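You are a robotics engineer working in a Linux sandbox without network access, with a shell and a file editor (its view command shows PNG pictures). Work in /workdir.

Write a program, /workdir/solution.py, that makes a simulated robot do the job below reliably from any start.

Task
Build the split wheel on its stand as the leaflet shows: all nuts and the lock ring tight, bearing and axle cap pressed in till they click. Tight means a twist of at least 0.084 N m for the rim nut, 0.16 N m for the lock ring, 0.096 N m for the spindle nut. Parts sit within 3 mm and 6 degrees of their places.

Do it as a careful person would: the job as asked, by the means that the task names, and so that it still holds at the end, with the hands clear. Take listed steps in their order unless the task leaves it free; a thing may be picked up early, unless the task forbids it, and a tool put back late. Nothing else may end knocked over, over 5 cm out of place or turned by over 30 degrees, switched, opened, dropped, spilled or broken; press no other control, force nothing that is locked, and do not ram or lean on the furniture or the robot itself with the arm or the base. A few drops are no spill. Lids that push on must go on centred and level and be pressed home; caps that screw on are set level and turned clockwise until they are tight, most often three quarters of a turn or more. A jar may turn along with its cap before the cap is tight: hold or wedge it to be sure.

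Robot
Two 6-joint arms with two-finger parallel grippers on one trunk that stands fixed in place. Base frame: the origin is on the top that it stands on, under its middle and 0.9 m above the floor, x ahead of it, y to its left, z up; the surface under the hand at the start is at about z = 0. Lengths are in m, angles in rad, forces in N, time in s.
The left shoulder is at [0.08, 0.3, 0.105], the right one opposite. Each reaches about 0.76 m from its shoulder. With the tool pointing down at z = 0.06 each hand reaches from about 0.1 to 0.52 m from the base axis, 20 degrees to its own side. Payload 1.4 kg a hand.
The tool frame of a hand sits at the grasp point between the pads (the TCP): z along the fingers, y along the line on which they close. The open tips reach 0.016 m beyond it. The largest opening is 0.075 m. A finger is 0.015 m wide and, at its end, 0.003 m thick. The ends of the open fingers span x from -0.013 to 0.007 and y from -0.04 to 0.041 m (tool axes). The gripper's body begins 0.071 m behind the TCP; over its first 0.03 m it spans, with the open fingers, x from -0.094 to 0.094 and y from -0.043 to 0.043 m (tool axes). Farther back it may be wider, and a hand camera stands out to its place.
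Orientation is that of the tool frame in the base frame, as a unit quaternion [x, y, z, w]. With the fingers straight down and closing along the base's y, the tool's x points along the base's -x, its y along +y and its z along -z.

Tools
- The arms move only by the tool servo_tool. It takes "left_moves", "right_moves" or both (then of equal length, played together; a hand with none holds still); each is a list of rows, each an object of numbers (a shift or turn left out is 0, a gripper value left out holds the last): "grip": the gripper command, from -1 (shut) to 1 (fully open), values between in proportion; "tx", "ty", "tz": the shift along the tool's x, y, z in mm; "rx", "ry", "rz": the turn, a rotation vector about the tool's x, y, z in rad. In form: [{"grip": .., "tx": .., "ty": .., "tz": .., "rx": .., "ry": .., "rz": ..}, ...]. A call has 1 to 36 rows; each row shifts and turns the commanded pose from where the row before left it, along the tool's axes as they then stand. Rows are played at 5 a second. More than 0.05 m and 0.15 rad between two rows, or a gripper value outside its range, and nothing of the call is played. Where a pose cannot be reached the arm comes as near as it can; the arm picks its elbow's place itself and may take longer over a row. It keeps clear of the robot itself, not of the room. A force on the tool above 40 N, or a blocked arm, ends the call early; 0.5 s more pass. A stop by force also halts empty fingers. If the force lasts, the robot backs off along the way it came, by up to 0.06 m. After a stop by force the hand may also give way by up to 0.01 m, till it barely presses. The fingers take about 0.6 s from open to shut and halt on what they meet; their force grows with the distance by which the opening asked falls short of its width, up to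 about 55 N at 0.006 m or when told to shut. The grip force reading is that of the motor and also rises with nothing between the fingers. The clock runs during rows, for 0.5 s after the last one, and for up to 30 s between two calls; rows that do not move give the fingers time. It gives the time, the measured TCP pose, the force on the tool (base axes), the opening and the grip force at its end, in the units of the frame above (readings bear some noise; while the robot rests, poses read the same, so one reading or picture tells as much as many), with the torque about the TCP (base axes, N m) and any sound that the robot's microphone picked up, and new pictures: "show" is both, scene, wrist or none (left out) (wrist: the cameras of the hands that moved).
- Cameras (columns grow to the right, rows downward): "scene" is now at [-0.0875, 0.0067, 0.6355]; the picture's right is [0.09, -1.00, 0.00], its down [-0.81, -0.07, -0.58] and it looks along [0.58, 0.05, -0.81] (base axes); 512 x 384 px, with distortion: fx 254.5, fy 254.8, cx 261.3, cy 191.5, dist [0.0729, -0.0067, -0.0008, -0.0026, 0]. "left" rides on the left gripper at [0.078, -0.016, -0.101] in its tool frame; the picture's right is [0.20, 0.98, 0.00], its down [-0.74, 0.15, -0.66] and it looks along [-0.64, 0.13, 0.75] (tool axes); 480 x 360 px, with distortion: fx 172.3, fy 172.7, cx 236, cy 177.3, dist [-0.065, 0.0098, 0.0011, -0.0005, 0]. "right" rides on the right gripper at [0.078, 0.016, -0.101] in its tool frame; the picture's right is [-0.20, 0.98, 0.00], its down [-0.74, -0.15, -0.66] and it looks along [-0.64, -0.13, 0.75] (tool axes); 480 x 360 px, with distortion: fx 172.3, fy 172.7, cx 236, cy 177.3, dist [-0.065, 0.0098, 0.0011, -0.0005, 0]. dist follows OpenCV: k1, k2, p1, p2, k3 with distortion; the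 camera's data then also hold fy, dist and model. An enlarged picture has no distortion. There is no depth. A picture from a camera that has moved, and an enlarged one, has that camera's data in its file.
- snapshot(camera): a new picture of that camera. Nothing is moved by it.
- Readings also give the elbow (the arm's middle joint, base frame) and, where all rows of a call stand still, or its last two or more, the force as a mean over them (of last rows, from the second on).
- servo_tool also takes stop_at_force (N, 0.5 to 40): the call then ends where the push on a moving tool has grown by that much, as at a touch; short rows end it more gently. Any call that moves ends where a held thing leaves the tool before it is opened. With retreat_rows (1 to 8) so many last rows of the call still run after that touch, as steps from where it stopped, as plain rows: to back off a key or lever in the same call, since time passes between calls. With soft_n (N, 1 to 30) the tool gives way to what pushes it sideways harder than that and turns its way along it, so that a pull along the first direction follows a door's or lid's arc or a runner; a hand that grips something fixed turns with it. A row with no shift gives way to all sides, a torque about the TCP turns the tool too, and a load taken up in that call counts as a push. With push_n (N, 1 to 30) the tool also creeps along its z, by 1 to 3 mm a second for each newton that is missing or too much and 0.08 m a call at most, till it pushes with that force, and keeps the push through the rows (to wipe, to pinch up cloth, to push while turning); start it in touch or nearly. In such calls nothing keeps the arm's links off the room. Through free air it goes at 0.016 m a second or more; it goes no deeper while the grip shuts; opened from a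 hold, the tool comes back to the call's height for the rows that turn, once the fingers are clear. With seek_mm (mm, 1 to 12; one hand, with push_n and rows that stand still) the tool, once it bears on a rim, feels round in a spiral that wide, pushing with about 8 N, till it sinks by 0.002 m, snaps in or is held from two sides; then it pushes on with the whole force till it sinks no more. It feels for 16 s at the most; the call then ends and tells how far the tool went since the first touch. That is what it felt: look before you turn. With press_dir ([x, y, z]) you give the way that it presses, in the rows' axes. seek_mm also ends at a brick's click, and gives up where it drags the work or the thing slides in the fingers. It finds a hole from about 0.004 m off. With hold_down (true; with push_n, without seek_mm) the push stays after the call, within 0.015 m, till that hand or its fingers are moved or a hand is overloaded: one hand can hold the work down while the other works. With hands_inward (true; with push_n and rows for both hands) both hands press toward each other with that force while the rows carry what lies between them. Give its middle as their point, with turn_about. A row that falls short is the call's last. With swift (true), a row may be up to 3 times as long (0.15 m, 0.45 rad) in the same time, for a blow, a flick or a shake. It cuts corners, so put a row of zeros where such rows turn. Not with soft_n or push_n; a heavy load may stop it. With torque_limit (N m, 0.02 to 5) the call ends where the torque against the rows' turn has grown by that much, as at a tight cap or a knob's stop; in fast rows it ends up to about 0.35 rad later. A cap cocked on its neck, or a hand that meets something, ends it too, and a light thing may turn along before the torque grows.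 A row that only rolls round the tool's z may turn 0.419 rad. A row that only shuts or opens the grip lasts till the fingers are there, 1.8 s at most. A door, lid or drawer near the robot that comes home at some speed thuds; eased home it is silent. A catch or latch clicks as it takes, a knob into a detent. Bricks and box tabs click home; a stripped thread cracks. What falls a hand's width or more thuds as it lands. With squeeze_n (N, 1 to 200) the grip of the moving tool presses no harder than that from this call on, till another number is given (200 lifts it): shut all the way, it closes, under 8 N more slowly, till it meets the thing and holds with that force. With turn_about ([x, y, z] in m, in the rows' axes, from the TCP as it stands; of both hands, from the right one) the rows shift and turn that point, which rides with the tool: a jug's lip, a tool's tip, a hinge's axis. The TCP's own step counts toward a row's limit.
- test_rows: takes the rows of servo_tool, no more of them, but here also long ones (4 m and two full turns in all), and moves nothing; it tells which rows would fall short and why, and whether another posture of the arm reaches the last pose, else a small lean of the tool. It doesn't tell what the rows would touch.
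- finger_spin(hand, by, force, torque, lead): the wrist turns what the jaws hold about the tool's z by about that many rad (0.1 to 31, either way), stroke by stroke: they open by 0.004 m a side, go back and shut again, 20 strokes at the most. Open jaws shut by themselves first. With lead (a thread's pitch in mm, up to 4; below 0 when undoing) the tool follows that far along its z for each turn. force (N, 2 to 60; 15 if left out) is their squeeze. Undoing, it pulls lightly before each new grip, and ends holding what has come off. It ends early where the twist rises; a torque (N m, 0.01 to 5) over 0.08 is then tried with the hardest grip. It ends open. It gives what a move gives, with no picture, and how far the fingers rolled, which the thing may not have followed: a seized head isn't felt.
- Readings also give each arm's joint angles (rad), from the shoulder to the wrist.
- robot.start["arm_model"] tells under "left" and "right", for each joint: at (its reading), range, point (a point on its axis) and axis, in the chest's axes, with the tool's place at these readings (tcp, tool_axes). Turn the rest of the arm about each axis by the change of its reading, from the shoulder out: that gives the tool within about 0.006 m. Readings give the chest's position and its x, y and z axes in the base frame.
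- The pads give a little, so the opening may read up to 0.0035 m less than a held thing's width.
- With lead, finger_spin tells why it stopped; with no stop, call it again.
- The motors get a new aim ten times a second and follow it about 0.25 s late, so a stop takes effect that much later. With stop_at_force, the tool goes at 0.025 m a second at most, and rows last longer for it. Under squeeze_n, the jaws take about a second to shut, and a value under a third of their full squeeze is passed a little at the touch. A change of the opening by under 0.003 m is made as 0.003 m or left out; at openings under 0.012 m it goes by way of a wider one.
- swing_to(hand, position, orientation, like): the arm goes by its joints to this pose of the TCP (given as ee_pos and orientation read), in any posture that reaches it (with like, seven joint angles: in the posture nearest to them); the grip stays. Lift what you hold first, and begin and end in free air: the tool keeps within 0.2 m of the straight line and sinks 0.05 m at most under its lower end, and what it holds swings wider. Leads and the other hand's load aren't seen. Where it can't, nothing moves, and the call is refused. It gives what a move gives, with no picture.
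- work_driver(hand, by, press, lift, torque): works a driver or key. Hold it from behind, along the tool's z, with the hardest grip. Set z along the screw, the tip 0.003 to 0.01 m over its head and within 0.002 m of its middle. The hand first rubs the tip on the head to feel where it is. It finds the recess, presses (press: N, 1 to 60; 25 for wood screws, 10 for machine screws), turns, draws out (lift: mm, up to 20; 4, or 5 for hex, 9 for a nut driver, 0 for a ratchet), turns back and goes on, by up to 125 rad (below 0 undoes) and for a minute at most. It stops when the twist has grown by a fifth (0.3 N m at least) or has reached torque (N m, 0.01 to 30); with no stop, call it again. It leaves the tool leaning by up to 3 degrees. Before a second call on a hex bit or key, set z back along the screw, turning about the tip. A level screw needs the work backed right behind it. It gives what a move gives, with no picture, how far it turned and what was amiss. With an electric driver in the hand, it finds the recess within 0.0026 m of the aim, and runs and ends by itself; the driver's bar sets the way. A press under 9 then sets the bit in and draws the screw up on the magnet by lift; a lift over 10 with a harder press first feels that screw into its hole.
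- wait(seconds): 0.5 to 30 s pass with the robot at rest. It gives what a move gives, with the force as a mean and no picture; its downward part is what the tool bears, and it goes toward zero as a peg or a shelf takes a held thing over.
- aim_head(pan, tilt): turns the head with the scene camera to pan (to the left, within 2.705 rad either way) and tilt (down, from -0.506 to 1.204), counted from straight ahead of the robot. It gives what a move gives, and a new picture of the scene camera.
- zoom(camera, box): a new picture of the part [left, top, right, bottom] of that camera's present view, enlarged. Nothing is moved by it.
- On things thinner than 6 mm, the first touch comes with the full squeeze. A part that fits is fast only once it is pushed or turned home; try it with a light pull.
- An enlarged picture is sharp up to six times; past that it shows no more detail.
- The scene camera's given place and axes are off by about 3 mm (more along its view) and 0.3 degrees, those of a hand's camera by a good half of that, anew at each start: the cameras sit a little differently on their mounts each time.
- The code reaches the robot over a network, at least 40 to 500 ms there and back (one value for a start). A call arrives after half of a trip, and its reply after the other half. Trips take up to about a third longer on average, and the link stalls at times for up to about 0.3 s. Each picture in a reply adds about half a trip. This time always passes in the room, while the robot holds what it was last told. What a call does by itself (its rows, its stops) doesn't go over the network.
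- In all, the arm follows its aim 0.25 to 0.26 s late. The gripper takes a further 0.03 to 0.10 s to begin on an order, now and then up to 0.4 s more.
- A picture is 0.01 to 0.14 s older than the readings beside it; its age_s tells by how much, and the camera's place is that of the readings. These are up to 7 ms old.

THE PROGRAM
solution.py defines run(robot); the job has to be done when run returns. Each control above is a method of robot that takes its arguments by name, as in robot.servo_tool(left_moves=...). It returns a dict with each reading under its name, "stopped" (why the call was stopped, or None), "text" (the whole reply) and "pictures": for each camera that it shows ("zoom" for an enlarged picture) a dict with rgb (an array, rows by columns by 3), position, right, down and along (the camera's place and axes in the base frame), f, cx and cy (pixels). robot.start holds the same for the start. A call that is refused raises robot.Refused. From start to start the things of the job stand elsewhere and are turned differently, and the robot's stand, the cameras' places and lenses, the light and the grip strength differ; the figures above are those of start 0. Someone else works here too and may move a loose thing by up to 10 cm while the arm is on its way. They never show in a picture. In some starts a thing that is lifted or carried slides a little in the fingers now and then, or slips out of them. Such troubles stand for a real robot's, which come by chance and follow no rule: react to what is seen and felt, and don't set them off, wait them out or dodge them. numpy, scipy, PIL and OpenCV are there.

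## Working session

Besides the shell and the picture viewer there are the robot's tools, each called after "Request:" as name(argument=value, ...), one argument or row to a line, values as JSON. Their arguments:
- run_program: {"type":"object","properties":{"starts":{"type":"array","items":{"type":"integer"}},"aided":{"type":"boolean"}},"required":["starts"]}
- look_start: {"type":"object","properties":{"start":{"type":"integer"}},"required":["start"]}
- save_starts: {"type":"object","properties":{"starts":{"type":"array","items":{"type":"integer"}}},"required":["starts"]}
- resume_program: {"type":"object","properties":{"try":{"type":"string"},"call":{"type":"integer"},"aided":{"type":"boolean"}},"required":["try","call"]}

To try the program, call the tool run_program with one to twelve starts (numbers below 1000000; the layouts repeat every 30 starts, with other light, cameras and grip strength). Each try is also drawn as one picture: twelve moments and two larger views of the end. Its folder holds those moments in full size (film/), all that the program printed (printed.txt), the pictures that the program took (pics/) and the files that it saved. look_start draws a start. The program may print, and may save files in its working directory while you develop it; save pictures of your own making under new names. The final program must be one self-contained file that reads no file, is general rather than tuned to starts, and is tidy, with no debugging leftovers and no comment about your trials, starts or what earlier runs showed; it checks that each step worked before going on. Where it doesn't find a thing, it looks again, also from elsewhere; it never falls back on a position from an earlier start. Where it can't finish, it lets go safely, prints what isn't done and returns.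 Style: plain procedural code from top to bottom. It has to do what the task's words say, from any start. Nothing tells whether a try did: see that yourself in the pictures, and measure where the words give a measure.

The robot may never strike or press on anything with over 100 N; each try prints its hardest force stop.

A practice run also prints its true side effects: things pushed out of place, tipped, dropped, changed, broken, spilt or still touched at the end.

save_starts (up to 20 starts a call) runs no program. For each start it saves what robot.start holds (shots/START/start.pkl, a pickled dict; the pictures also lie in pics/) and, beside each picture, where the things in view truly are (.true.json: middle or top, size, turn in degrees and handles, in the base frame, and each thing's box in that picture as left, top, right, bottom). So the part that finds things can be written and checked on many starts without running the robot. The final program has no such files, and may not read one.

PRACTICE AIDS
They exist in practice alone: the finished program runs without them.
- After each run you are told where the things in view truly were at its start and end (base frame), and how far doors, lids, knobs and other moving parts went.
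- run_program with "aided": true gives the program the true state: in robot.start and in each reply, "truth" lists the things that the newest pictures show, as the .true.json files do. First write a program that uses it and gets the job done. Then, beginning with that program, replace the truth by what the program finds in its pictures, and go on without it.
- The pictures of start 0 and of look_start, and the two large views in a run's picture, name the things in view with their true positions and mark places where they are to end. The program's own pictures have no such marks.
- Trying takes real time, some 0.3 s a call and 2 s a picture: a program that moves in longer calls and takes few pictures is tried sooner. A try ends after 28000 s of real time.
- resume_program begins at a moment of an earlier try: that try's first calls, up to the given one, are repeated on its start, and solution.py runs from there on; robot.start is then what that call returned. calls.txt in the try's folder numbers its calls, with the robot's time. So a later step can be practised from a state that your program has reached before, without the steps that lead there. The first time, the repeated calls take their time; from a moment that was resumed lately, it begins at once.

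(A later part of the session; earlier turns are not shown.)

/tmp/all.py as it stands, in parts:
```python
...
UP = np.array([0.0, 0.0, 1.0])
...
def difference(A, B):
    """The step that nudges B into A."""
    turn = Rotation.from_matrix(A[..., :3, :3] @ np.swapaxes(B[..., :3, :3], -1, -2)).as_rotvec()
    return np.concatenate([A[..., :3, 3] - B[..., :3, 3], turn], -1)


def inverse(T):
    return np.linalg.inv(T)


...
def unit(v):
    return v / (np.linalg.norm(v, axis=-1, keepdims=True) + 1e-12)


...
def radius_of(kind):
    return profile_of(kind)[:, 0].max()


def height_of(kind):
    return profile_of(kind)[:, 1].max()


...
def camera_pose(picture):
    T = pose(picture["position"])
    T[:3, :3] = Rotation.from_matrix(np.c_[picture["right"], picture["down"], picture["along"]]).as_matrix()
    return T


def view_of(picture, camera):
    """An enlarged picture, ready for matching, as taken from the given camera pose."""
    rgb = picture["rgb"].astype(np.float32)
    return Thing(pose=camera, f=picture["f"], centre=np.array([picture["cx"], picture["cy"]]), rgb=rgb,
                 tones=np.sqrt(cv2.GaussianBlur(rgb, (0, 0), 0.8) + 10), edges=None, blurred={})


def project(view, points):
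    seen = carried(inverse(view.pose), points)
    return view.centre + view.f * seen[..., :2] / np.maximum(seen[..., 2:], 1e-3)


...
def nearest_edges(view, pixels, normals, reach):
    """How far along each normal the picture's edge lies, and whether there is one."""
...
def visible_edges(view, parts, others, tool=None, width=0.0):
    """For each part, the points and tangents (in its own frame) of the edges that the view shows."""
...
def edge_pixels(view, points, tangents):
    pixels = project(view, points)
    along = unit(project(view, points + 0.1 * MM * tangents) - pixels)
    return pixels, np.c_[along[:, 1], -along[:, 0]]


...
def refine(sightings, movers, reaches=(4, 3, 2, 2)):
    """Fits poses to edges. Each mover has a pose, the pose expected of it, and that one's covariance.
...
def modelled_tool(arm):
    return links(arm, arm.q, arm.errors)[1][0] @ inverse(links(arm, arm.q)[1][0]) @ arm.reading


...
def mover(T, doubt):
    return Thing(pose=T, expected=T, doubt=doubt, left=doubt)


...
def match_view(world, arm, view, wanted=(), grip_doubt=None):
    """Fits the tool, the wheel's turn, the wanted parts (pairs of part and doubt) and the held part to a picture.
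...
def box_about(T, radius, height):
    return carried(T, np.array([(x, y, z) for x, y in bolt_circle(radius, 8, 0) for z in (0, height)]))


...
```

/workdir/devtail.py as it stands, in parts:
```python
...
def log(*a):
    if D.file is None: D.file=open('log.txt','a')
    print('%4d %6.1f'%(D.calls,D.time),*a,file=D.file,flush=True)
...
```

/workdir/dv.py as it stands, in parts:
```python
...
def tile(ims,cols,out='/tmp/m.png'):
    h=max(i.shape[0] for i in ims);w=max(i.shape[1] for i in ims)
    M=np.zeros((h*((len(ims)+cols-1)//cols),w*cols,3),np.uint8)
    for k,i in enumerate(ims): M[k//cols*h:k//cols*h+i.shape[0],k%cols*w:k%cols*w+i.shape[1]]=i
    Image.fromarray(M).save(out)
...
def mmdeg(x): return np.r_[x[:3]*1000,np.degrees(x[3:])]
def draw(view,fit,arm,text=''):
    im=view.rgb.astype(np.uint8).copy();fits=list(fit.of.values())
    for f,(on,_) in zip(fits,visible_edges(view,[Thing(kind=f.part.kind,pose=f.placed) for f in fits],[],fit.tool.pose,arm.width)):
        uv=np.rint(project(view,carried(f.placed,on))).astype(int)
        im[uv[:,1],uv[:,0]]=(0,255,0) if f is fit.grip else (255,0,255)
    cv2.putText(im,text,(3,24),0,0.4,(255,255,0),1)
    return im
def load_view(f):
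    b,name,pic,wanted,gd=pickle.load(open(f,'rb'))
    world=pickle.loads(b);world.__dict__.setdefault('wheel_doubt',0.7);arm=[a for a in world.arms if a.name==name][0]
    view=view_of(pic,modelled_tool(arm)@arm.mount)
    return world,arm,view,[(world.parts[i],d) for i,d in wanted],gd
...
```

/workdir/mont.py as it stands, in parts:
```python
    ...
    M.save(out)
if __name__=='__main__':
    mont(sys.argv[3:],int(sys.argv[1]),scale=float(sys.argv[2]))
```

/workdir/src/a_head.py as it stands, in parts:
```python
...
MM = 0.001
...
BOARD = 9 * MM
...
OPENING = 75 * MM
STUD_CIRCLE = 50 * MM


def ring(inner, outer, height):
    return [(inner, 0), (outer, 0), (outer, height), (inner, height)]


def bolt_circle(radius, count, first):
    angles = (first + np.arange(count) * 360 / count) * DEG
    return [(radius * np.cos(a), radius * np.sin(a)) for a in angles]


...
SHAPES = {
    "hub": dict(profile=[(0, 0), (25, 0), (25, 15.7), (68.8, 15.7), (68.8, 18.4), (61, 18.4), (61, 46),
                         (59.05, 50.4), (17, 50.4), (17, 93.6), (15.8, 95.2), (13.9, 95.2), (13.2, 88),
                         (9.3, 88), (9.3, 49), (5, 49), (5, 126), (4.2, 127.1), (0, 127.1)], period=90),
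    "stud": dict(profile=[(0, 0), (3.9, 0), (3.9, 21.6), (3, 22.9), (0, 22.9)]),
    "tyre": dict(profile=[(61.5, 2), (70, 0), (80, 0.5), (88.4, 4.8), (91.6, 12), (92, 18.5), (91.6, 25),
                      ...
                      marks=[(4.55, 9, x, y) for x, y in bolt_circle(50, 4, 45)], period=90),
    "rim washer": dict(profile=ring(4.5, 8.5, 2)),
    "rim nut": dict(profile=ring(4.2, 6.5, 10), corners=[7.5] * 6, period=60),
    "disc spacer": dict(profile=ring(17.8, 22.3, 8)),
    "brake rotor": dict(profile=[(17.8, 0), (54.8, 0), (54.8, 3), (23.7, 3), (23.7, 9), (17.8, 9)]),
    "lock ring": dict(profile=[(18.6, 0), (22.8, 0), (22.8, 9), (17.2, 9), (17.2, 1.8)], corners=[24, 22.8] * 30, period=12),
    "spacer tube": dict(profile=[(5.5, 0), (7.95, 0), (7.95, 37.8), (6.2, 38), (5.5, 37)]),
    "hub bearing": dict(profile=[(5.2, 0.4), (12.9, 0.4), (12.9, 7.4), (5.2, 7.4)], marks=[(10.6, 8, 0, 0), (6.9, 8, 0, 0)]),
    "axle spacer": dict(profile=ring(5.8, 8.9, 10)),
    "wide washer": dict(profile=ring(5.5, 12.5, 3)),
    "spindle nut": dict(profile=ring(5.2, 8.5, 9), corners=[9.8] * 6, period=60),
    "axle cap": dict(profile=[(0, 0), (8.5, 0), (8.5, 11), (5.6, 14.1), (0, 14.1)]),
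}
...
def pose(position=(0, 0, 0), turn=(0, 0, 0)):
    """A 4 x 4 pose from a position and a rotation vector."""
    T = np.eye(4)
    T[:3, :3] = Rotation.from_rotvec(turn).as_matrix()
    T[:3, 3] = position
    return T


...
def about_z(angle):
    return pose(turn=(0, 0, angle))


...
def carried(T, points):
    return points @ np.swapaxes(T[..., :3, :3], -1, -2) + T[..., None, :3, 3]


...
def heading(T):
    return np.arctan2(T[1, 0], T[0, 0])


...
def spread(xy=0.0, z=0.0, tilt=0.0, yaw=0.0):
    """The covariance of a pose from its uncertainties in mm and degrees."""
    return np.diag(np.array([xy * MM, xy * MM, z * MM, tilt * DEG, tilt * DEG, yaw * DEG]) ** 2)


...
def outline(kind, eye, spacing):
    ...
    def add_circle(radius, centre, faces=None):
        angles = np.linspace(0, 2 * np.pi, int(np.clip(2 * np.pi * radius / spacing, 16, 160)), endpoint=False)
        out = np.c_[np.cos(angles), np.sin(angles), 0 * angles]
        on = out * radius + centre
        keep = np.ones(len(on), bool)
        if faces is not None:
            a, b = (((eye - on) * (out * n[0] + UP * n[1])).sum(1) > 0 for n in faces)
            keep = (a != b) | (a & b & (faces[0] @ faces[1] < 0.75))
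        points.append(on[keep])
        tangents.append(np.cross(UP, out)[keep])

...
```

View /tmp/m.png

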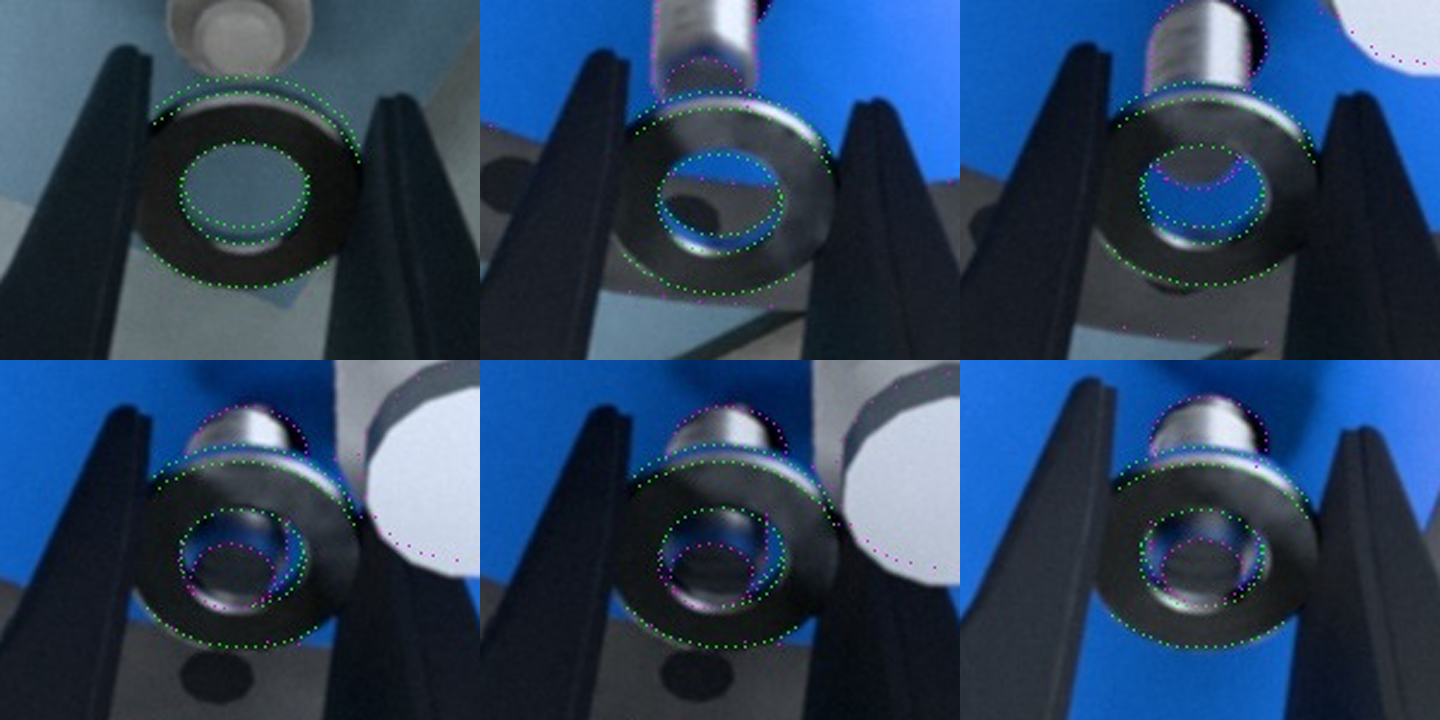

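```bash
cd /workdir && python3 - <<'EOF'
import os,glob,re,numpy as np
for s in (2,4,6):
    d=f'runs/010_start{s}';T={}
    for l in open(d+'/log.txt'):
        m=re.match(r'\s*(\d+)\s+([\d.]+) look',l)
        if m: T[int(m[1])]=float(m[2])
    ks=sorted(k for k in T if os.path.exists(f'{d}/v{k:04d}.jpg'));w=[os.path.getmtime(f'{d}/v{k:04d}.jpg') for k in ks]
    print(s,' '.join('%d:%.0f/%.0f'%(ks[i],w[i+4]-w[i],T[ks[i+4]]-T[ks[i]]) for i in range(0,len(ks)-4,4)))
EOF
grep -E "heard|PRESSED|RESULT|SINK|FEEL" runs/010_start3/log.txt | sed 's/{.push_n[^}]*}//' | cut -c1-140; head -c 600 runs/010_start2/calls.txt
```

```text
2 17:48/15 25:75/18 34:119/16 43:37/13 51:95/17 60:69/12 68:87/15 78:38/10 85:140/14 93:45/13 101:110/15 110:71/13 117:38/10 124:235/20 134:217/13 143:144/19 151:215/20 160:93/15 169:99/14 177:260/21
4 17:47/16 25:84/17 33:51/11 40:76/16 49:64/17 58:81/16 65:119/19 74:120/20 83:59/12 90:97/19 99:106/22 109:66/13 116:307/38 129:490/56
6 17:34/12 25:77/16 33:47/12 41:48/15 50:99/18 59:66/10 66:118/20 75:95/17 84:82/12 92:79/16 101:41/12 112:110/18 121:86/16 130:31/9 138:128/20 147:90/13 156:67/16 165:114/20
  42   56.6 SINK hub bearing True to 37.5 [-0.43 0.46 31.8 0.50 1.2 -0.01]
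  47   63.3 RESULT hub bearing True [-0.38 0.47 3.2 -0.49 -0.82 0.14] [([314, 92, 102], 0, -89.0)]
  60   81.3 PRESSED [-0.50 0.37 3.1 -1.1 -0.81 -0.12] [([314, 92, 102], 0, -89.0)]
  73  100.9 PRESSED [-0.32 0.49 3.0 -0.65 -0.65 -0.08] [([314, 92, 102], 1, -90.0)]
  89  127.5   > servo_tool l 15  F [-0.80 1.2 27.1] Tq [0.01 0.25 0.01] w 17.7 gf 0.4 z 116.6 q5,7 [1.2 -0.10]  heard: snap
  89  127.5 PUSHED 30 [-2.1 2.0 -6.6 -3.7 -3.9 -0.11] 998, -0.215, 0.0, 1.82, 1.388, 1.571, 0.002] | right_elbow: [0.0401, -0.2701, 0.363] |
  92  129.7 PRESSED [-1.1 0.83 3.0 -0.25 -0.61 -0.31] [([314, 92, 101], 0, -90.0)]
 112  164.2 SINK axle spacer True to 29.5 [-0.04 0.72 24.8 -0.02 0.06 -0.00]
 114  167.4 FEEL [0.51 -0.25 -1.5 0.66 0.59 0.00]
 116  173.2 FEEL [0.51 -0.28 -1.5 0.37 0.13 -0.00]
 118  179.0 SINK axle spacer False to 1.5 [-0.11 0.30 1.7 -0.18 0.41 -0.00]
 121  185.0 RESULT axle spacer True [-0.16 0.54 1.3 -0.10 -0.18 -0.02] [([314, 92, 110], 0, -64.0)]
 144  222.1 SINK wide washer True to 19.5 [0.79 -0.30 15.7 -1.2 -0.64 -0.01]
 146  224.8 SINK wide washer True to 1.5 [0.63 -0.37 0.60 -0.41 -0.03 -0.00]
 149  229.9 RESULT wide washer True [1.0 0.28 1.7 1.5 2.3 0.15] [([317, 92, 118], 2, -105.0)]
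1 4.5 s servo_tool
2 4.8 s zoom
3 9.3 s servo_tool
4 9.6 s zoom
5 11.0 s aim_head
6 11.3 s zoom
7 11.7 s zoom
8 12.0 s zoom
9 12.3 s zoom
10 12.7 s zoom
11 13.0 s zoom
12 13.3 s zoom
13 13.7 s zoom
14 14.0 s zoom
15 14.3 s zoom
16 19.2 s servo_tool
17 19.4 s zoom
18 23.0 s servo_tool
19 23.2 s zoom
20 29.7 s servo_tool
21 29.9 s zoom
22 31.8 s servo_tool
23 32.0 s zoom
24 33.9 s servo_tool
25 34.1 s zoom
26 36.3 s servo_tool
27 38.4 s servo_tool
28 38.7 s zoom
29 45.3 s servo_tool
30 45.6 s zoom
31 48.3 s servo_tool
32 48.5 s zoom
33 51.4 s servo_tool
34 51.6 s zoom
35 53.7 s servo_tool
36 54.
```

```bash
cd /workdir && cat >> dv.py <<'EOF'
def crop_part(f,half=None,scale=None,overlay=False,kind=None):
    world,arm,view,wanted,gd=load_view(f'/workdir/runs/{f}.pkl')
    fit=match_view(world,arm,view,wanted,gd)
    g=[x for x in fit.of.values() if x.part.kind==kind][0] if kind else fit.grip or fit.of[id(wanted[0][0])]
    im=draw(view,fit,arm) if overlay else (255*(view.rgb/255)**0.7).astype(np.uint8)
    uv=project(view,box_about(g.placed,radius_of(g.part.kind)*1.25,height_of(g.part.kind)))
    c=(uv.min(0)+uv.max(0))/2;h=max(np.ptp(uv[:,0])/2,np.ptp(uv[:,1])/2*4/3)
    s=200/h
    return cv2.warpAffine(im,np.array([[s,0,200-s*c[0]],[0,s,150-s*c[1]]]),(400,300),flags=cv2.INTER_CUBIC)
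EOF
grep -h "CHECKPOINT\|grip " runs/009_start1/log.txt | cut -c1-60 | head; python3 - <<'EOF'
exec(open('/workdir/dv.py').read())
fs=['010_start2/v0143','010_start2/v0167','010_start3/v0134','010_start4/v0058','010_start5/v0081','010_start4/v0081','010_start7/v0030','010_start6/v0115','010_start2/v0028','010_start2/v0056','009_start1/v0020','010_start6/v0128']
ims=[]
for f in fs:
    try: ims.append(crop_part(f))
    except Exception as e: print(f,e);ims.append(np.zeros((300,400,3),np.uint8))
tile(ims,4)
EOF
```

```text
   8   16.6 CHECKPOINT rim nut
  20   33.1 grip [-1.15  0.09 -0.47 -0.23 -0.4  -0.2 ] true 
  27   48.7 CHECKPOINT rim nut lined
  29   50.2 CHECKPOINT spin
  30  109.7   > finger_spin l 0 {'by': 1.5, 'lead': 1.25} F 
  30  109.7 spun joint angles: [-0.991, -0.213, 0.0, 1.82, 1
  35  115.0 CHECKPOINT end
```

View /tmp/m.png

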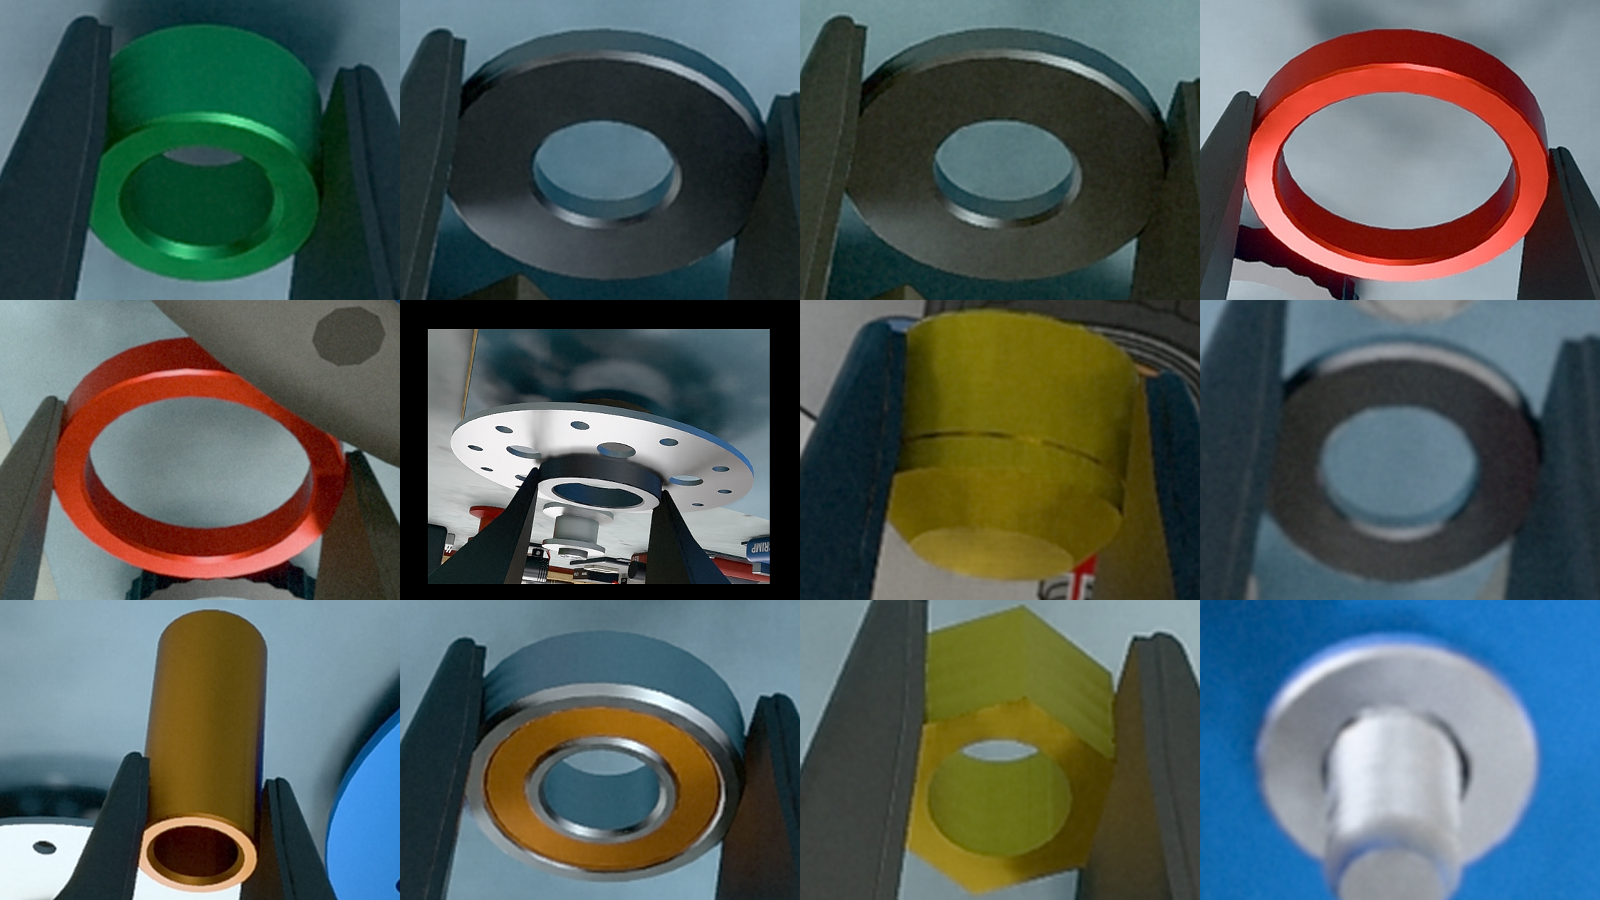

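```bash
cd /workdir && sed -i 's/faces\[0\] @ faces\[1\] < 0.75/faces[0] @ faces[1] < CREASE/' src/a_head.py && sed -i 's/^STUD_CIRCLE = 50 \* MM/STUD_CIRCLE = 50 * MM\nCREASE = 0.75/' src/a_head.py && cat > /tmp/collect.py <<'EOF'
exec(open('/workdir/dv.py').read())
out=[]
for f in sorted(glob.glob('/workdir/runs/010_start*/v*.pkl')+glob.glob('/workdir/runs/009_start1/v*.pkl')):
    world,arm,view,wanted,gd=load_view(f)
    if not wanted and not arm.held: continue
    world.hub.state='fitted'
    fit=match_view(world,arm,view,wanted,gd)
    g=fit.grip or fit.of[id(wanted[0][0])]
    if g.match>0.5 and g.count>40:
        out.append(dict(f=f,kind=g.part.kind,held=bool(arm.held),T=g.placed,tool=fit.tool.pose,cam=fit.tool.pose@arm.mount,width=arm.width,match=g.match,others=[(x.part.kind,x.placed) for x in fit.of.values() if x is not g],state=g.part.state))
pickle.dump(out,open('/tmp/sight.pkl','wb'))
from collections import Counter
print(Counter(o['kind'] for o in out))
EOF
time python3 /tmp/collect.py
cat > /tmp/fitprof.py <<'EOF'
exec(open('/workdir/dv.py').read())
S=pickle.load(open('/tmp/sight.pkl','rb'))
def bev(i,o,h,bo,bi): return [(i+bi,0),(o-bo,0),(o,bo),(o,h-bo),(o-bo,h),(i+bi,h),(i,h-bi),(i,bi)]
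def score(kind,items):
    sc=[];ms=[];ds=[]
    for it,view in items:
        m=mover(it['T'],spread(2,2,0.7,3*('period' in SHAPES[kind])));view.pose=it['cam']
        (on,al),=visible_edges(view,[Thing(kind=kind,pose=m.pose)],[Thing(kind=k,pose=T) for k,T in it['others'] if np.linalg.norm(T[:2,3]-it['T'][:2,3])<0.06],it['tool'],it['width'])
        s=Thing(view=view,points=on,tangents=al,match=0,place=lambda:(m.pose,it['cam']),movers=[(m,1,np.eye(4))])
        refine([s],[m],(3,2,2,1.5,1.5))
        px,n=edge_pixels(view,carried(m.pose,on),al@m.pose[:3,:3].T);off,ok=nearest_edges(view,px,n,2)
        sc.append(np.mean(ok*np.exp(-(off/0.6)**2)));ms.append(s.match)
        eye=it['cam'][:3,3];ds.append((np.linalg.norm(m.pose[:3,3]-eye)-np.linalg.norm(it['T'][:3,3]-eye))*1000)
    return np.mean(sc),np.mean(ms),np.min(ms),np.mean(ds),np.std(ds)
def items_of(kind,n=10):
    its=[o for o in S if o['kind']==kind and o['state']=='loose' and np.linalg.norm(o['T'][:3,3]-o['cam'][:3,3])<0.16];its=its[::max(1,len(its)//n)]
    return [(it,load_view(it['f'])[2]) for it in its]
def fit(kind,p,free,make=bev,steps=(0.2,0.1)):
    global CREASE
    items=items_of(kind);print(kind,len(items),'old',np.round(score(kind,items),2))
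    def ev(p): SHAPES[kind]['profile']=make(*p);SHAPES[kind].pop('section',None);return score(kind,items)
    CREASE=0.5;best=ev(p)
    for st in steps:
        for rep in range(2):
            for k in free:
                for sg in(1,-1):
                    q=list(p);q[k]=round(q[k]+sg*st,2)
                    if q[k]<=0.02: continue
                    r=ev(q)
                    if r[0]>best[0]: best,p=r,q;break
    print('  ',p,np.round(best,2));CREASE=0.75;print('   with creases',np.round(ev(p),2),flush=True)
if __name__=='__main__':
  if sys.argv[1]=='a':
    fit('rim washer',[4.4,8.5,2,0.5,0.5],[0,2,3,4])
    fit('wide washer',[5.4,12.5,3,0.6,0.6],[0,2,3,4])
    fit('axle spacer',[5.5,9,10,0.6,0.6],[0,2,3,4])
    fit('disc spacer',[17.6,22.5,8,0.6,0.6],[0,2,3,4])
  else:
    fit('spacer tube',[5.5,8,38,0.4,0.6],[0,2,3,4])
    fit('hub bearing',[5.2,13,8,0.6,0.6],[0,2,3,4])
    fit('axle cap',[8.5,11,5.6,14.1,0.3],[1,2,3,4],lambda o,a,t,h,b:[(0,0),(o-b,0),(o,b),(o,a),(t,h),(0,h)])
    fit('rim nut',[4.2,10],[0,1],lambda i,h:ring(i,6.5,h))
EOF
export OMP_NUM_THREADS=1 OPENBLAS_NUM_THREADS=1; (python3 /tmp/fitprof.py a > /tmp/a.txt &  python3 /tmp/fitprof.py b > /tmp/b.txt; wait); cat /tmp/a.txt /tmp/b.txt
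```

```text
Counter({'hub bearing': 78, 'outer rim': 52, 'rim washer': 44, 'axle cap': 37, 'wide washer': 26, 'disc spacer': 24, 'brake rotor': 24, 'tyre': 24, 'axle spacer': 23, 'lock ring': 23, 'spacer tube': 11, 'rim nut': 8})
rim washer 11 old [0.42 0.61 0.54 0.12 0.28]
   [4.2, 8.5, 2.2, 0.5, 0.5] [ 0.47  0.67  0.53 -0.21  0.49]
   with creases [ 0.43  0.65  0.56 -0.29  0.31]
wide washer 12 old [0.5  0.72 0.62 0.12 0.3 ]
   [5.3, 12.5, 3.1, 0.3, 0.8] [ 0.66  0.88  0.75 -0.81  0.98]
   with creases [ 0.52  0.74  0.7  -0.75  0.97]
axle spacer 11 old [0.52 0.68 0.61 0.03 0.25]
   [5.3, 9, 10, 0.4, 0.8] [0.75 0.94 0.9  0.6  0.46]
   with creases [0.7  0.92 0.9  0.5  0.34]
disc spacer 10 old [0.4  0.61 0.5  0.11 0.33]
   [17.6, 22.5, 8.2, 0.6, 0.6] [ 0.58  0.81  0.52 -0.16  0.72]
   with creases [ 0.44  0.68  0.42 -0.18  0.73]
real	2m31.102s
user	4m38.928s
sys	0m7.100s
numpy/_core/fromnumeric.py:3860: RuntimeWarning: Mean of empty slice.
  return _methods._mean(a, axis=axis, dtype=dtype,
numpy/_core/_methods.py:144: RuntimeWarning: invalid value encountered in scalar divide
  ret = ret.dtype.type(ret / rcount)
Traceback (most recent call last):
  File "/tmp/fitprof.py", line 39, in <module>
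    fit('spacer tube',[5.5,8,38,0.4,0.6],[0,2,3,4])
    ~~~^^^^^^^^^^^^^^^^^^^^^^^^^^^^^^^^^^^^^^^^^^^^
  File "/tmp/fitprof.py", line 20, in fit
    items=items_of(kind);print(kind,len(items),'old',np.round(score(kind,items),2))
                                                              ~~~~~^^^^^^^^^^^^
  File "/tmp/fitprof.py", line 14, in score
    return np.mean(sc),np.mean(ms),np.min(ms),np.mean(ds),np.std(ds)
                                   ~~~~~~^^^^
ValueError: zero-size array to reduction operation minimum which has no identity
```

```bash
cd /workdir && export OMP_NUM_THREADS=1 OPENBLAS_NUM_THREADS=1; sed -i 's/<0.16\];its/<0.19];its/' /tmp/fitprof.py; python3 /tmp/fitprof.py b > /tmp/b.txt & 
cd /workdir; cat > /tmp/t7.py <<'EOF'
exec(open('/workdir/dv.py').read())
def bev(i,o,h,bo,bi): return [(i+bi,0),(o-bo,0),(o,bo),(o,h-bo),(o-bo,h),(i+bi,h),(i,h-bi),(i,bi)]
CREASE=0.5
for k,p in {'rim washer':(4.25,8.5,2.1,.5,.5),'wide washer':(5.3,12.5,3,.4,.8),'axle spacer':(5.3,9,10,.4,.8),'spacer tube':(5.4,8,38,.4,.7)}.items(): SHAPES[k]['profile']=bev(*p)
ims=[]
for f in ['2/v0038','2/v0040','2/v0153','2/v0155','2/v0181','2/v0183','3/v0112','3/v0144','3/v0146','6/v0123','6/v0125','6/v0151','6/v0153','6/v0176','7/v0040','7/v0044']:
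    world,arm,view,wanted,gd=load_view(f'/workdir/runs/010_start{f}.pkl')
    fit=match_view(world,arm,view,wanted,spread(3,3,1,0))
    g=fit.grip;rel=inverse(world.hub.pose)@g.placed;p=rel[:3,3]*1000
    if 'rim' in g.part.kind: p[:2]-=np.sign(p[:2])*35.36
    d=unit((g.placed[:3,3]-view.pose[:3,3])*[1,1,0])
    print(f,g.part.kind,'%.2f %.2f'%(fit.match,g.match),'along %.2f across %.2f z %.1f'%(p@d,p@np.cross(UP,d),p[2]),'grip change',mmdeg(difference(g.pose,arm.grip))[:3],'grip',g.pose[:3,3]*1000)
    ims.append(draw(view,fit,arm,f))
tile([ims[i] for i in(0,2,4,9,11,14)],3)
EOF
python3 /tmp/t7.py; wait; cat /tmp/b.txt
```

```text
2/v0038 spacer tube 0.95 0.92 along 0.69 across -0.03 z 118.9 grip change [ 0.7  -0.16 -1.37] grip [ 9.15  0.69 44.46]
2/v0040 spacer tube 0.93 0.53 along 1.39 across -0.12 z 67.5 grip change [ 0.92 -0.18 -1.11] grip [ 9.38  0.62 44.6 ]
2/v0153 axle spacer 0.81 0.85 along -0.85 across 0.55 z 119.9 grip change [ 1.77 -0.47 -2.94] grip [ 1.29  0.03 18.72]
2/v0155 axle spacer 0.90 0.84 along 0.27 across 0.03 z 95.9 grip change [-0.21 -0.02  0.61] grip [ 0.09  0.26 20.4 ]
2/v0181 wide washer 0.86 0.93 along 5.83 across 0.12 z 114.8 grip change [-3.6   0.73  3.1 ] grip [-3.57  1.11 18.52]
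2/v0183 wide washer 0.89 0.78 along -0.70 across -0.05 z 106.7 grip change [ 1.24 -0.25 -1.71] grip [ 1.4   0.15 13.38]
3/v0112 axle spacer 0.83 0.89 along -0.51 across 0.64 z 119.8 grip change [0.06 0.01 0.13] grip [ 2.08  0.21 17.11]
3/v0144 wide washer 0.85 0.98 along -0.97 across 0.37 z 122.4 grip change [ 1.37 -0.29 -2.05] grip [ 0.82  0.08 12.4 ]
3/v0146 wide washer 0.87 0.86 along -0.42 across 0.19 z 106.8 grip change [ 0.88 -0.21 -1.2 ] grip [ 0.35  0.17 13.14]
6/v0123 rim washer 0.65 0.66 along 0.22 across -0.62 z 68.1 grip change [ 0.84 -0.18 -1.48] grip [-0.09 -0.01 11.99]
6/v0125 rim washer 0.67 0.70 along -0.94 across -0.57 z 65.6 grip change [ 1.7  -0.55 -2.18] grip [ 0.78 -0.4  11.25]
6/v0151 rim washer 0.67 0.77 along -0.29 across 0.62 z 68.3 grip change [ 1.39 -0.06 -2.38] grip [ 0.61  0.22 11.52]
6/v0153 rim washer 0.70 0.62 along 0.10 across 0.59 z 66.0 grip change [ 1.19  0.   -1.98] grip [ 0.37  0.28 11.85]
6/v0176 rim washer 0.64 0.76 along -0.98 across 0.81 z 70.8 grip change [ 0.5   0.1  -1.08] grip [-1.04  0.49 14.6 ]
7/v0040 axle cap 0.93 0.91 along 3.25 across -0.00 z 119.4 grip change [-0.41  0.04  0.56] grip [ 3.35  0.38 20.94]
7/v0044 axle cap 0.95 0.91 along 3.11 across -0.17 z 119.2 grip change [-0.32 -0.    0.47] grip [ 3.38  0.35 20.94]
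spacer tube 10 old [0.59 0.85 0.79 0.   0.17]
   [5.8, 8, 37.9, 0.4, 0.6] [ 0.75  0.88  0.74 -1.03  0.34]
   with creases [ 0.46  0.59  0.41 -0.94  0.44]
hub bearing 13 old [0.49 0.76 0.72 0.16 0.29]
   [5.2, 13, 8.4, 1.1, 0.6] [ 0.76  0.93  0.83 -0.15  0.69]
   with creases [ 0.47  0.7   0.62 -0.01  0.64]
axle cap 12 old [0.71 0.92 0.87 0.28 0.27]
   [8.5, 10.8, 5.5, 14.3, 0.5] [ 0.77  0.95  0.85 -0.28  0.3 ]
   with creases [ 0.64  0.86  0.79 -0.62  0.45]
rim nut 8 old [ 0.67  0.87  0.75 -0.3   0.31]
   [4.3, 10.0] [ 0.81  0.97  0.94 -0.03  0.27]
   with creases [ 0.81  0.97  0.94 -0.03  0.27]
```

View /tmp/m.png

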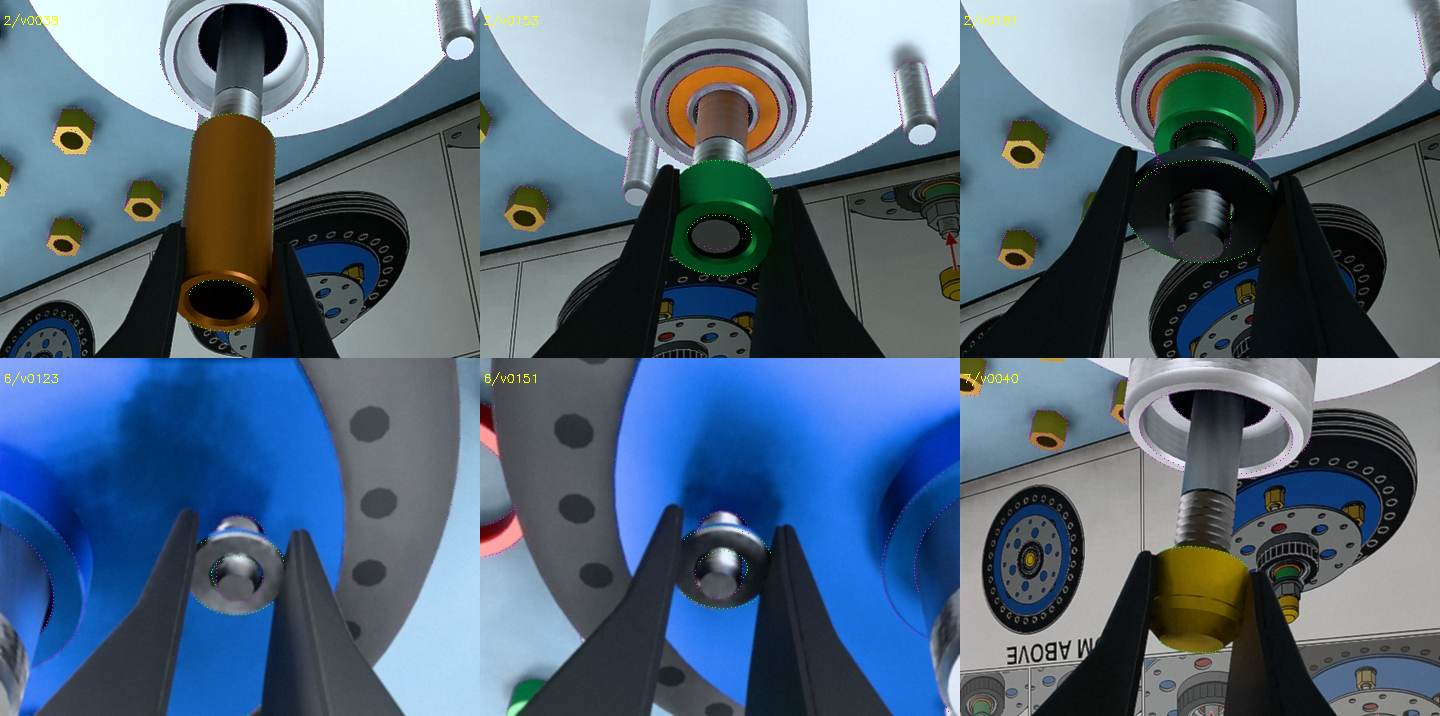

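```bash
cd /workdir && python3 - <<'EOF'
s=open('src/a_head.py').read()
s=s.replace("\nCREASE = 0.75","").replace("faces[0] @ faces[1] < CREASE","faces[0] @ faces[1] < 0.5")
s=s.replace('''def ring(inner, outer, height):
    return [(inner, 0), (outer, 0), (outer, height), (inner, height)]
''','''def ring(inner, outer, height, outer_bevel=0.0, inner_bevel=0.0):
    half = [(inner, inner_bevel), (inner + inner_bevel, 0), (outer - outer_bevel, 0), (outer, outer_bevel)]
    return list(dict.fromkeys(half + [(r, height - z) for r, z in half[::-1]]))
''')
s=s.replace("ring(4.5, 8.5, 2)","ring(4.3, 8.5, 2.1, 0.5, 0.5)").replace("ring(4.2, 6.5, 10)","ring(4.3, 6.5, 10)").replace("ring(17.8, 22.3, 8)","ring(17.6, 22.5, 8.1, 0.6, 0.6)")
s=s.replace("[(5.5, 0), (7.95, 0), (7.95, 37.8), (6.2, 38), (5.5, 37)]","ring(5.7, 8, 38, 0.4, 0.6)")
s=s.replace("[(5.2, 0.4), (12.9, 0.4), (12.9, 7.4), (5.2, 7.4)]","ring(5.2, 13, 8, 0.8, 0.5)").replace("ring(5.8, 8.9, 10)","ring(5.3, 9, 10, 0.4, 0.8)").replace("ring(5.5, 12.5, 3)","ring(5.3, 12.5, 3, 0.4, 0.8)")
s=s.replace("ring(5.2, 8.5, 9)","ring(5.3, 8.5, 9)")
open('src/a_head.py','w').write(s)
import pickle
lens,tiles,T=pickle.load(open('runs/010_start8/survey.pkl','rb'))
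import json,glob
seen={}
for f in glob.glob('shots/*/pics/*.true.json'):
    for t in json.load(open(f))['things']: seen[t['name']]=t['size']
print(seen)
EOF
grep -h "squeeze_n" runs/010_start*/log.txt | awk '{print $8,$17,$18,$19,$20}' | sort | uniq -c | head -30
cat > /tmp/circ.py <<'EOF'
exec(open('/workdir/dv.py').read())
from collections import defaultdict
acc=defaultdict(list)
SEAT=eval(sys.argv[2]) if len(sys.argv)>2 else {}
files=sorted(glob.glob('/workdir/runs/010_start[2-7]/v*.pkl'))[int(sys.argv[1])::4]
for f in files:
    world,arm,view,wanted,gd=load_view(f)
    if np.linalg.norm(modelled_tool(arm)[:2,3]-world.hub.pose[:2,3])>0.1 or 'start7' in f and int(f[-8:-4])>60 or 'start2' in f and int(f[-8:-4])>110 : continue
    world.wheel_doubt=1.0
    for p in world.parts:
        if p.state=='fitted' and p.kind in SEAT: p.pose[2,3]=0.009+SEAT[p.kind]*MM;p.pose[:3,:3]=about_z(heading(p.pose))[:3,:3]
    fit=match_view(world,arm,view,wanted,gd)
    if fit.match<0.5: continue
    fits=list(fit.of.values())
    for g,(on,al) in zip(fits,visible_edges(view,[Thing(kind=x.part.kind,pose=x.placed) for x in fits],[],fit.tool.pose,arm.width)):
        if g.part.kind not in('hub','tyre','outer rim','brake rotor') or not len(on): continue
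        P=carried(g.placed,on);px,n=edge_pixels(view,P,al@g.placed[:3,:3].T);off,ok=nearest_edges(view,px,n,4)
        c=np.zeros_like(on);name=np.array([g.part.kind]*len(on),object)
        if g.part.kind in('hub','outer rim'):
            for x,y in bolt_circle(.05,4,45):
                m=np.hypot(on[:,0]-x,on[:,1]-y)<5*MM;c[m]=(x,y,0);name[m]=g.part.kind+'/stud'
        rad=unit((on-c)*[1,1,0]);r=np.linalg.norm((on-c)[:,:2],axis=1)
        J=np.stack([((project(view,carried(g.placed,on+d*1e-4))-px)*n).sum(1)*10 for d in(rad,UP,unit(c))],1)
        for i in range(len(on)): acc[(name[i],round(r[i]*1000,1),round(on[i,2]*1000,1) if abs(al[i,2])<0.5 else 'side')].append((*J[i],off[i],ok[i]))
for k in sorted(acc,key=str):
    A=np.array(acc[k])
    if len(A)<60: continue
    x=np.zeros(3)
    for sc in(3,2,1,0.7,0.7):
        w=A[:,4]/(1+((A[:,3]-A[:,:3]@x)/sc)**2)**2
        x=np.linalg.solve(A[:,:3].T@(A[:,:3]*w[:,None])+np.eye(3)*2,A[:,:3].T@(w*A[:,3]))
    print(k,len(A),'dr dz dc',x,'hit %.2f -> %.2f'%(np.mean(A[:,4]*(np.abs(A[:,3])<1)),np.mean(A[:,4]*(np.abs(A[:,3]-A[:,:3]@x)<1))))
EOF
export OMP_NUM_THREADS=1 OPENBLAS_NUM_THREADS=1; python3 /tmp/circ.py 0
```

```text
{'solid tyre': [0.184, 0.184, 0.037], 'outer rim': [0.138, 0.138, 0.019], 'rim washer': [0.017, 0.017, 0.002], 'disc spacer': [0.045, 0.045, 0.008], 'brake rotor': [0.11, 0.11, 0.009], 'spacer tube': [0.016, 0.016, 0.038], 'axle spacer': [0.018, 0.018, 0.01], 'wide washer': [0.025, 0.025, 0.003], 'rim nut': [0.013, 0.015, 0.01], 'lock ring': [0.048, 0.048, 0.009], 'hub bearing': [0.026, 0.026, 0.008], 'spindle nut': [0.017, 0.02, 0.009]}
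      1 200} w 29.9 gf 59.5
      1 200} w 30.8 gf 59.8
      1 200} w 44.9 gf 55.0
      1 200} w 44.9 gf 56.2
      1 200} w 44.9 gf 58.2
      1 200} w 44.9 gf 59.9
      1 200} w 45.1 gf 59.9
      1 200} w 45.5 gf 58.1
      1 200} w 45.8 gf 57.6
      1 200} w 46.4 gf 57.8
      1 200} w 46.5 gf 60.2
      1 25} w 15.1 gf 21.8
      1 25} w 16.0 gf 21.5
      1 25} w 16.0 gf 21.9
      1 25} w 16.0 gf 22.0
      1 25} w 16.0 gf 22.2
      1 25} w 16.9 gf 23.0
      1 25} w 17.2 gf 21.1
      1 25} w 23.8 gf 21.9
      1 25} w 23.9 gf 21.4
      1 25} w 43.5 gf 20.7
      1 25} w 43.7 gf 21.2
      1 25} w 45.8 gf 20.9
      2 25} w 45.8 gf 21.2
      1 25} w 45.8 gf 22.6
      1 30} w 15.9 gf 25.3
      1 30} w 24.7 gf 29.1
      1 30} w 24.7 gf 29.2
      1 30} w 46.2 gf 28.4
      1 30} w 46.4 gf 25.5
('brake rotor', np.float64(17.8), np.float64(9.0)) 363 dr dz dc [-0.41 -0.23  0.  ] hit 0.40 -> 0.48
('brake rotor', np.float64(23.7), np.float64(9.0)) 714 dr dz dc [0.06 0.12 0.  ] hit 0.54 -> 0.55
('brake rotor', np.float64(54.8), np.float64(0.0)) 255 dr dz dc [-0.11 -0.09  0.  ] hit 0.89 -> 0.88
('brake rotor', np.float64(54.8), np.float64(3.0)) 784 dr dz dc [ 0.27 -0.41  0.  ] hit 0.54 -> 0.69
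('hub', np.float64(13.9), np.float64(95.2)) 1938 dr dz dc [0.01 0.04 0.  ] hit 0.84 -> 0.84
('hub', np.float64(15.8), np.float64(95.2)) 263 dr dz dc [ 0.14 -0.11  0.  ] hit 0.83 -> 0.83
('hub', np.float64(17.0), np.float64(93.6)) 935 dr dz dc [-0.06 -0.09  0.  ] hit 0.78 -> 0.83
('hub', np.float64(4.2), np.float64(127.1)) 109 dr dz dc [0.53 0.19 0.  ] hit 0.19 -> 0.58
('hub', np.float64(5.0), np.float64(126.0)) 180 dr dz dc [-0.18  0.31  0.  ] hit 0.39 -> 0.50
('hub', np.float64(59.0), np.float64(50.4)) 1060 dr dz dc [-0.01 -0.12  0.  ] hit 0.94 -> 0.95
('hub', np.float64(59.1), np.float64(50.4)) 470 dr dz dc [ 0.02 -0.12  0.  ] hit 0.91 -> 0.92
('hub', np.float64(61.0), np.float64(46.0)) 228 dr dz dc [-0.13 -0.4   0.  ] hit 0.44 -> 0.52
('hub', np.float64(68.8), np.float64(15.7)) 98 dr dz dc [-0.25  0.73  0.  ] hit 0.56 -> 0.83
('hub', np.float64(68.8), np.float64(18.4)) 193 dr dz dc [ 0.06 -0.15  0.  ] hit 0.78 -> 0.86
('hub', np.float64(9.3), np.float64(88.0)) 596 dr dz dc [0.01 0.21 0.  ] hit 0.85 -> 0.88
('hub/stud', np.float64(3.0), np.float64(73.3)) 195 dr dz dc [ 0.16 -0.2  -0.04] hit 0.73 -> 0.72
('hub/stud', np.float64(3.9), 'side') 1777 dr dz dc [0.05 0.   0.03] hit 0.84 -> 0.84
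('hub/stud', np.float64(3.9), np.float64(50.4)) 444 dr dz dc [0.04 0.32 0.03] hit 0.74 -> 0.79
('hub/stud', np.float64(3.9), np.float64(72.0)) 411 dr dz dc [-0.22 -0.01 -0.01] hit 0.48 -> 0.65
('outer rim', np.float64(17.6), np.float64(19.0)) 702 dr dz dc [-0.07  0.01  0.  ] hit 0.88 -> 0.92
('outer rim', np.float64(23.0), np.float64(19.0)) 1098 dr dz dc [-0.01 -0.03  0.  ] hit 0.61 -> 0.60
('outer rim', np.float64(68.7), np.float64(6.0)) 460 dr dz dc [0.07 0.04 0.  ] hit 0.71 -> 0.74
('outer rim', np.float64(68.7), np.float64(9.0)) 1564 dr dz dc [-0.02  0.02  0.  ] hit 0.86 -> 0.86
('outer rim/stud', np.float64(4.5), np.float64(9.0)) 403 dr dz dc [-0.05 -0.01  0.09] hit 0.75 -> 0.77
('outer rim/stud', np.float64(4.6), np.float64(9.0)) 418 dr dz dc [-0.05  0.09  0.07] hit 0.73 -> 0.77
('tyre', np.float64(61.5), np.float64(2.0)) 141 dr dz dc [0.02 0.34 0.  ] hit 0.70 -> 0.82
('tyre', np.float64(61.5), np.float64(35.0)) 639 dr dz dc [-0.04 -0.07  0.  ] hit 0.76 -> 0.75
('tyre', np.float64(80.0), np.float64(36.5)) 75 dr dz dc [0.27 0.55 0.  ] hit 0.39 -> 0.53
('tyre', np.float64(88.4), np.float64(32.2)) 458 dr dz dc [ 0.35 -0.12  0.  ] hit 0.63 -> 0.76
('tyre', np.float64(91.6), np.float64(12.0)) 121 dr dz dc [0.04 0.4  0.  ] hit 0.98 -> 0.98
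('tyre', np.float64(91.6), np.float64(25.0)) 158 dr dz dc [-0.01  0.06  0.  ] hit 0.93 -> 0.93
```

```bash
cd /workdir && python3 - <<'EOF'
s=open('src/a_head.py').read()
s=s.replace("[(0, 0), (8.5, 0), (8.5, 11), (5.6, 14.1), (0, 14.1)]","[(0, 0), (8, 0), (8.5, 0.5), (8.5, 10.9), (5.5, 14.1), (0, 14.1)]")
s=s.replace("(54.8, 0), (54.8, 3), (23.7, 3), (23.7, 9), (17.8, 9)]","(54.9, 0), (54.9, 2.7), (23.7, 2.7), (23.7, 9), (17.6, 9)]").replace("profile=[(17.8, 0), (54.9","profile=[(17.6, 0), (54.9")
s=s.replace("(68.8, 15.7), (68.8, 18.4)","(68.8, 16.2), (68.8, 18.3)").replace("(25, 15.7)","(25, 16.2)").replace("(5, 126), (4.2, 127.1)","(5, 126.2), (4.4, 127.1)")
open('src/a_head.py','w').write(s)
EOF
cat > src/f_survey.py <<'EOF'


# ---------------------------------------------------------------- finding things

def overview(lens, tiles):
    """The tiles joined into one picture, as if the scene camera looked straight down, at 0.6 mm a pixel."""
    camera = pose(lens["position"]) @ pose(turn=(np.pi, 0, 0)) @ about_z(np.pi / 2)
    f, size = (camera[2, 3] - BOARD) / (0.6 * MM), (1900, 900)
    centre = np.array([0.57 - camera[1, 3], 0.62 - camera[0, 3]]) / (0.6 * MM)
    total, weight = np.zeros(size[::-1] + (3,), np.float32), np.full(size[::-1] + (1,), 1e-9, np.float32)
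    for tile in tiles:
        height, width = tile["rgb"].shape[:2]
        feather = np.outer(np.hanning(height), np.hanning(width)).astype(np.float32) ** 2
        warp = (np.array([[f, 0, centre[0]], [0, f, centre[1]], [0, 0, 1]]) @ (inverse(camera) @ camera_pose(tile))[:3, :3]
                @ inverse(np.array([[tile["f"], 0, tile["cx"]], [0, tile["f"], tile["cy"]], [0, 0, 1]])))
        share = cv2.warpPerspective(feather, warp, size)[..., None]
        total += share * cv2.warpPerspective(tile["rgb"], warp, size, flags=cv2.INTER_CUBIC, borderMode=cv2.BORDER_REPLICATE)
        weight += share
    return view_of(dict(rgb=total / weight, f=f, cx=centre[0], cy=centre[1]), camera)
EOF
cat >> dv.py <<'EOF'
def load_survey(s,run='010'):
    lens,tiles,T=pickle.load(open(f'/workdir/runs/{run}_start{s}/survey.pkl','rb'))
    return overview(lens,tiles)
EOF
python3 - <<'EOF'
exec(open('/workdir/dv.py').read())
v=load_survey(0);Image.fromarray(v.rgb.astype(np.uint8)).save('/tmp/m1.png')
tile([cv2.resize(load_survey(s).rgb[150:800,100:1750].astype(np.uint8),None,fx=.45,fy=.45,interpolation=cv2.INTER_AREA) for s in range(1,11)],2)
EOF
```

```text
(no output)
```

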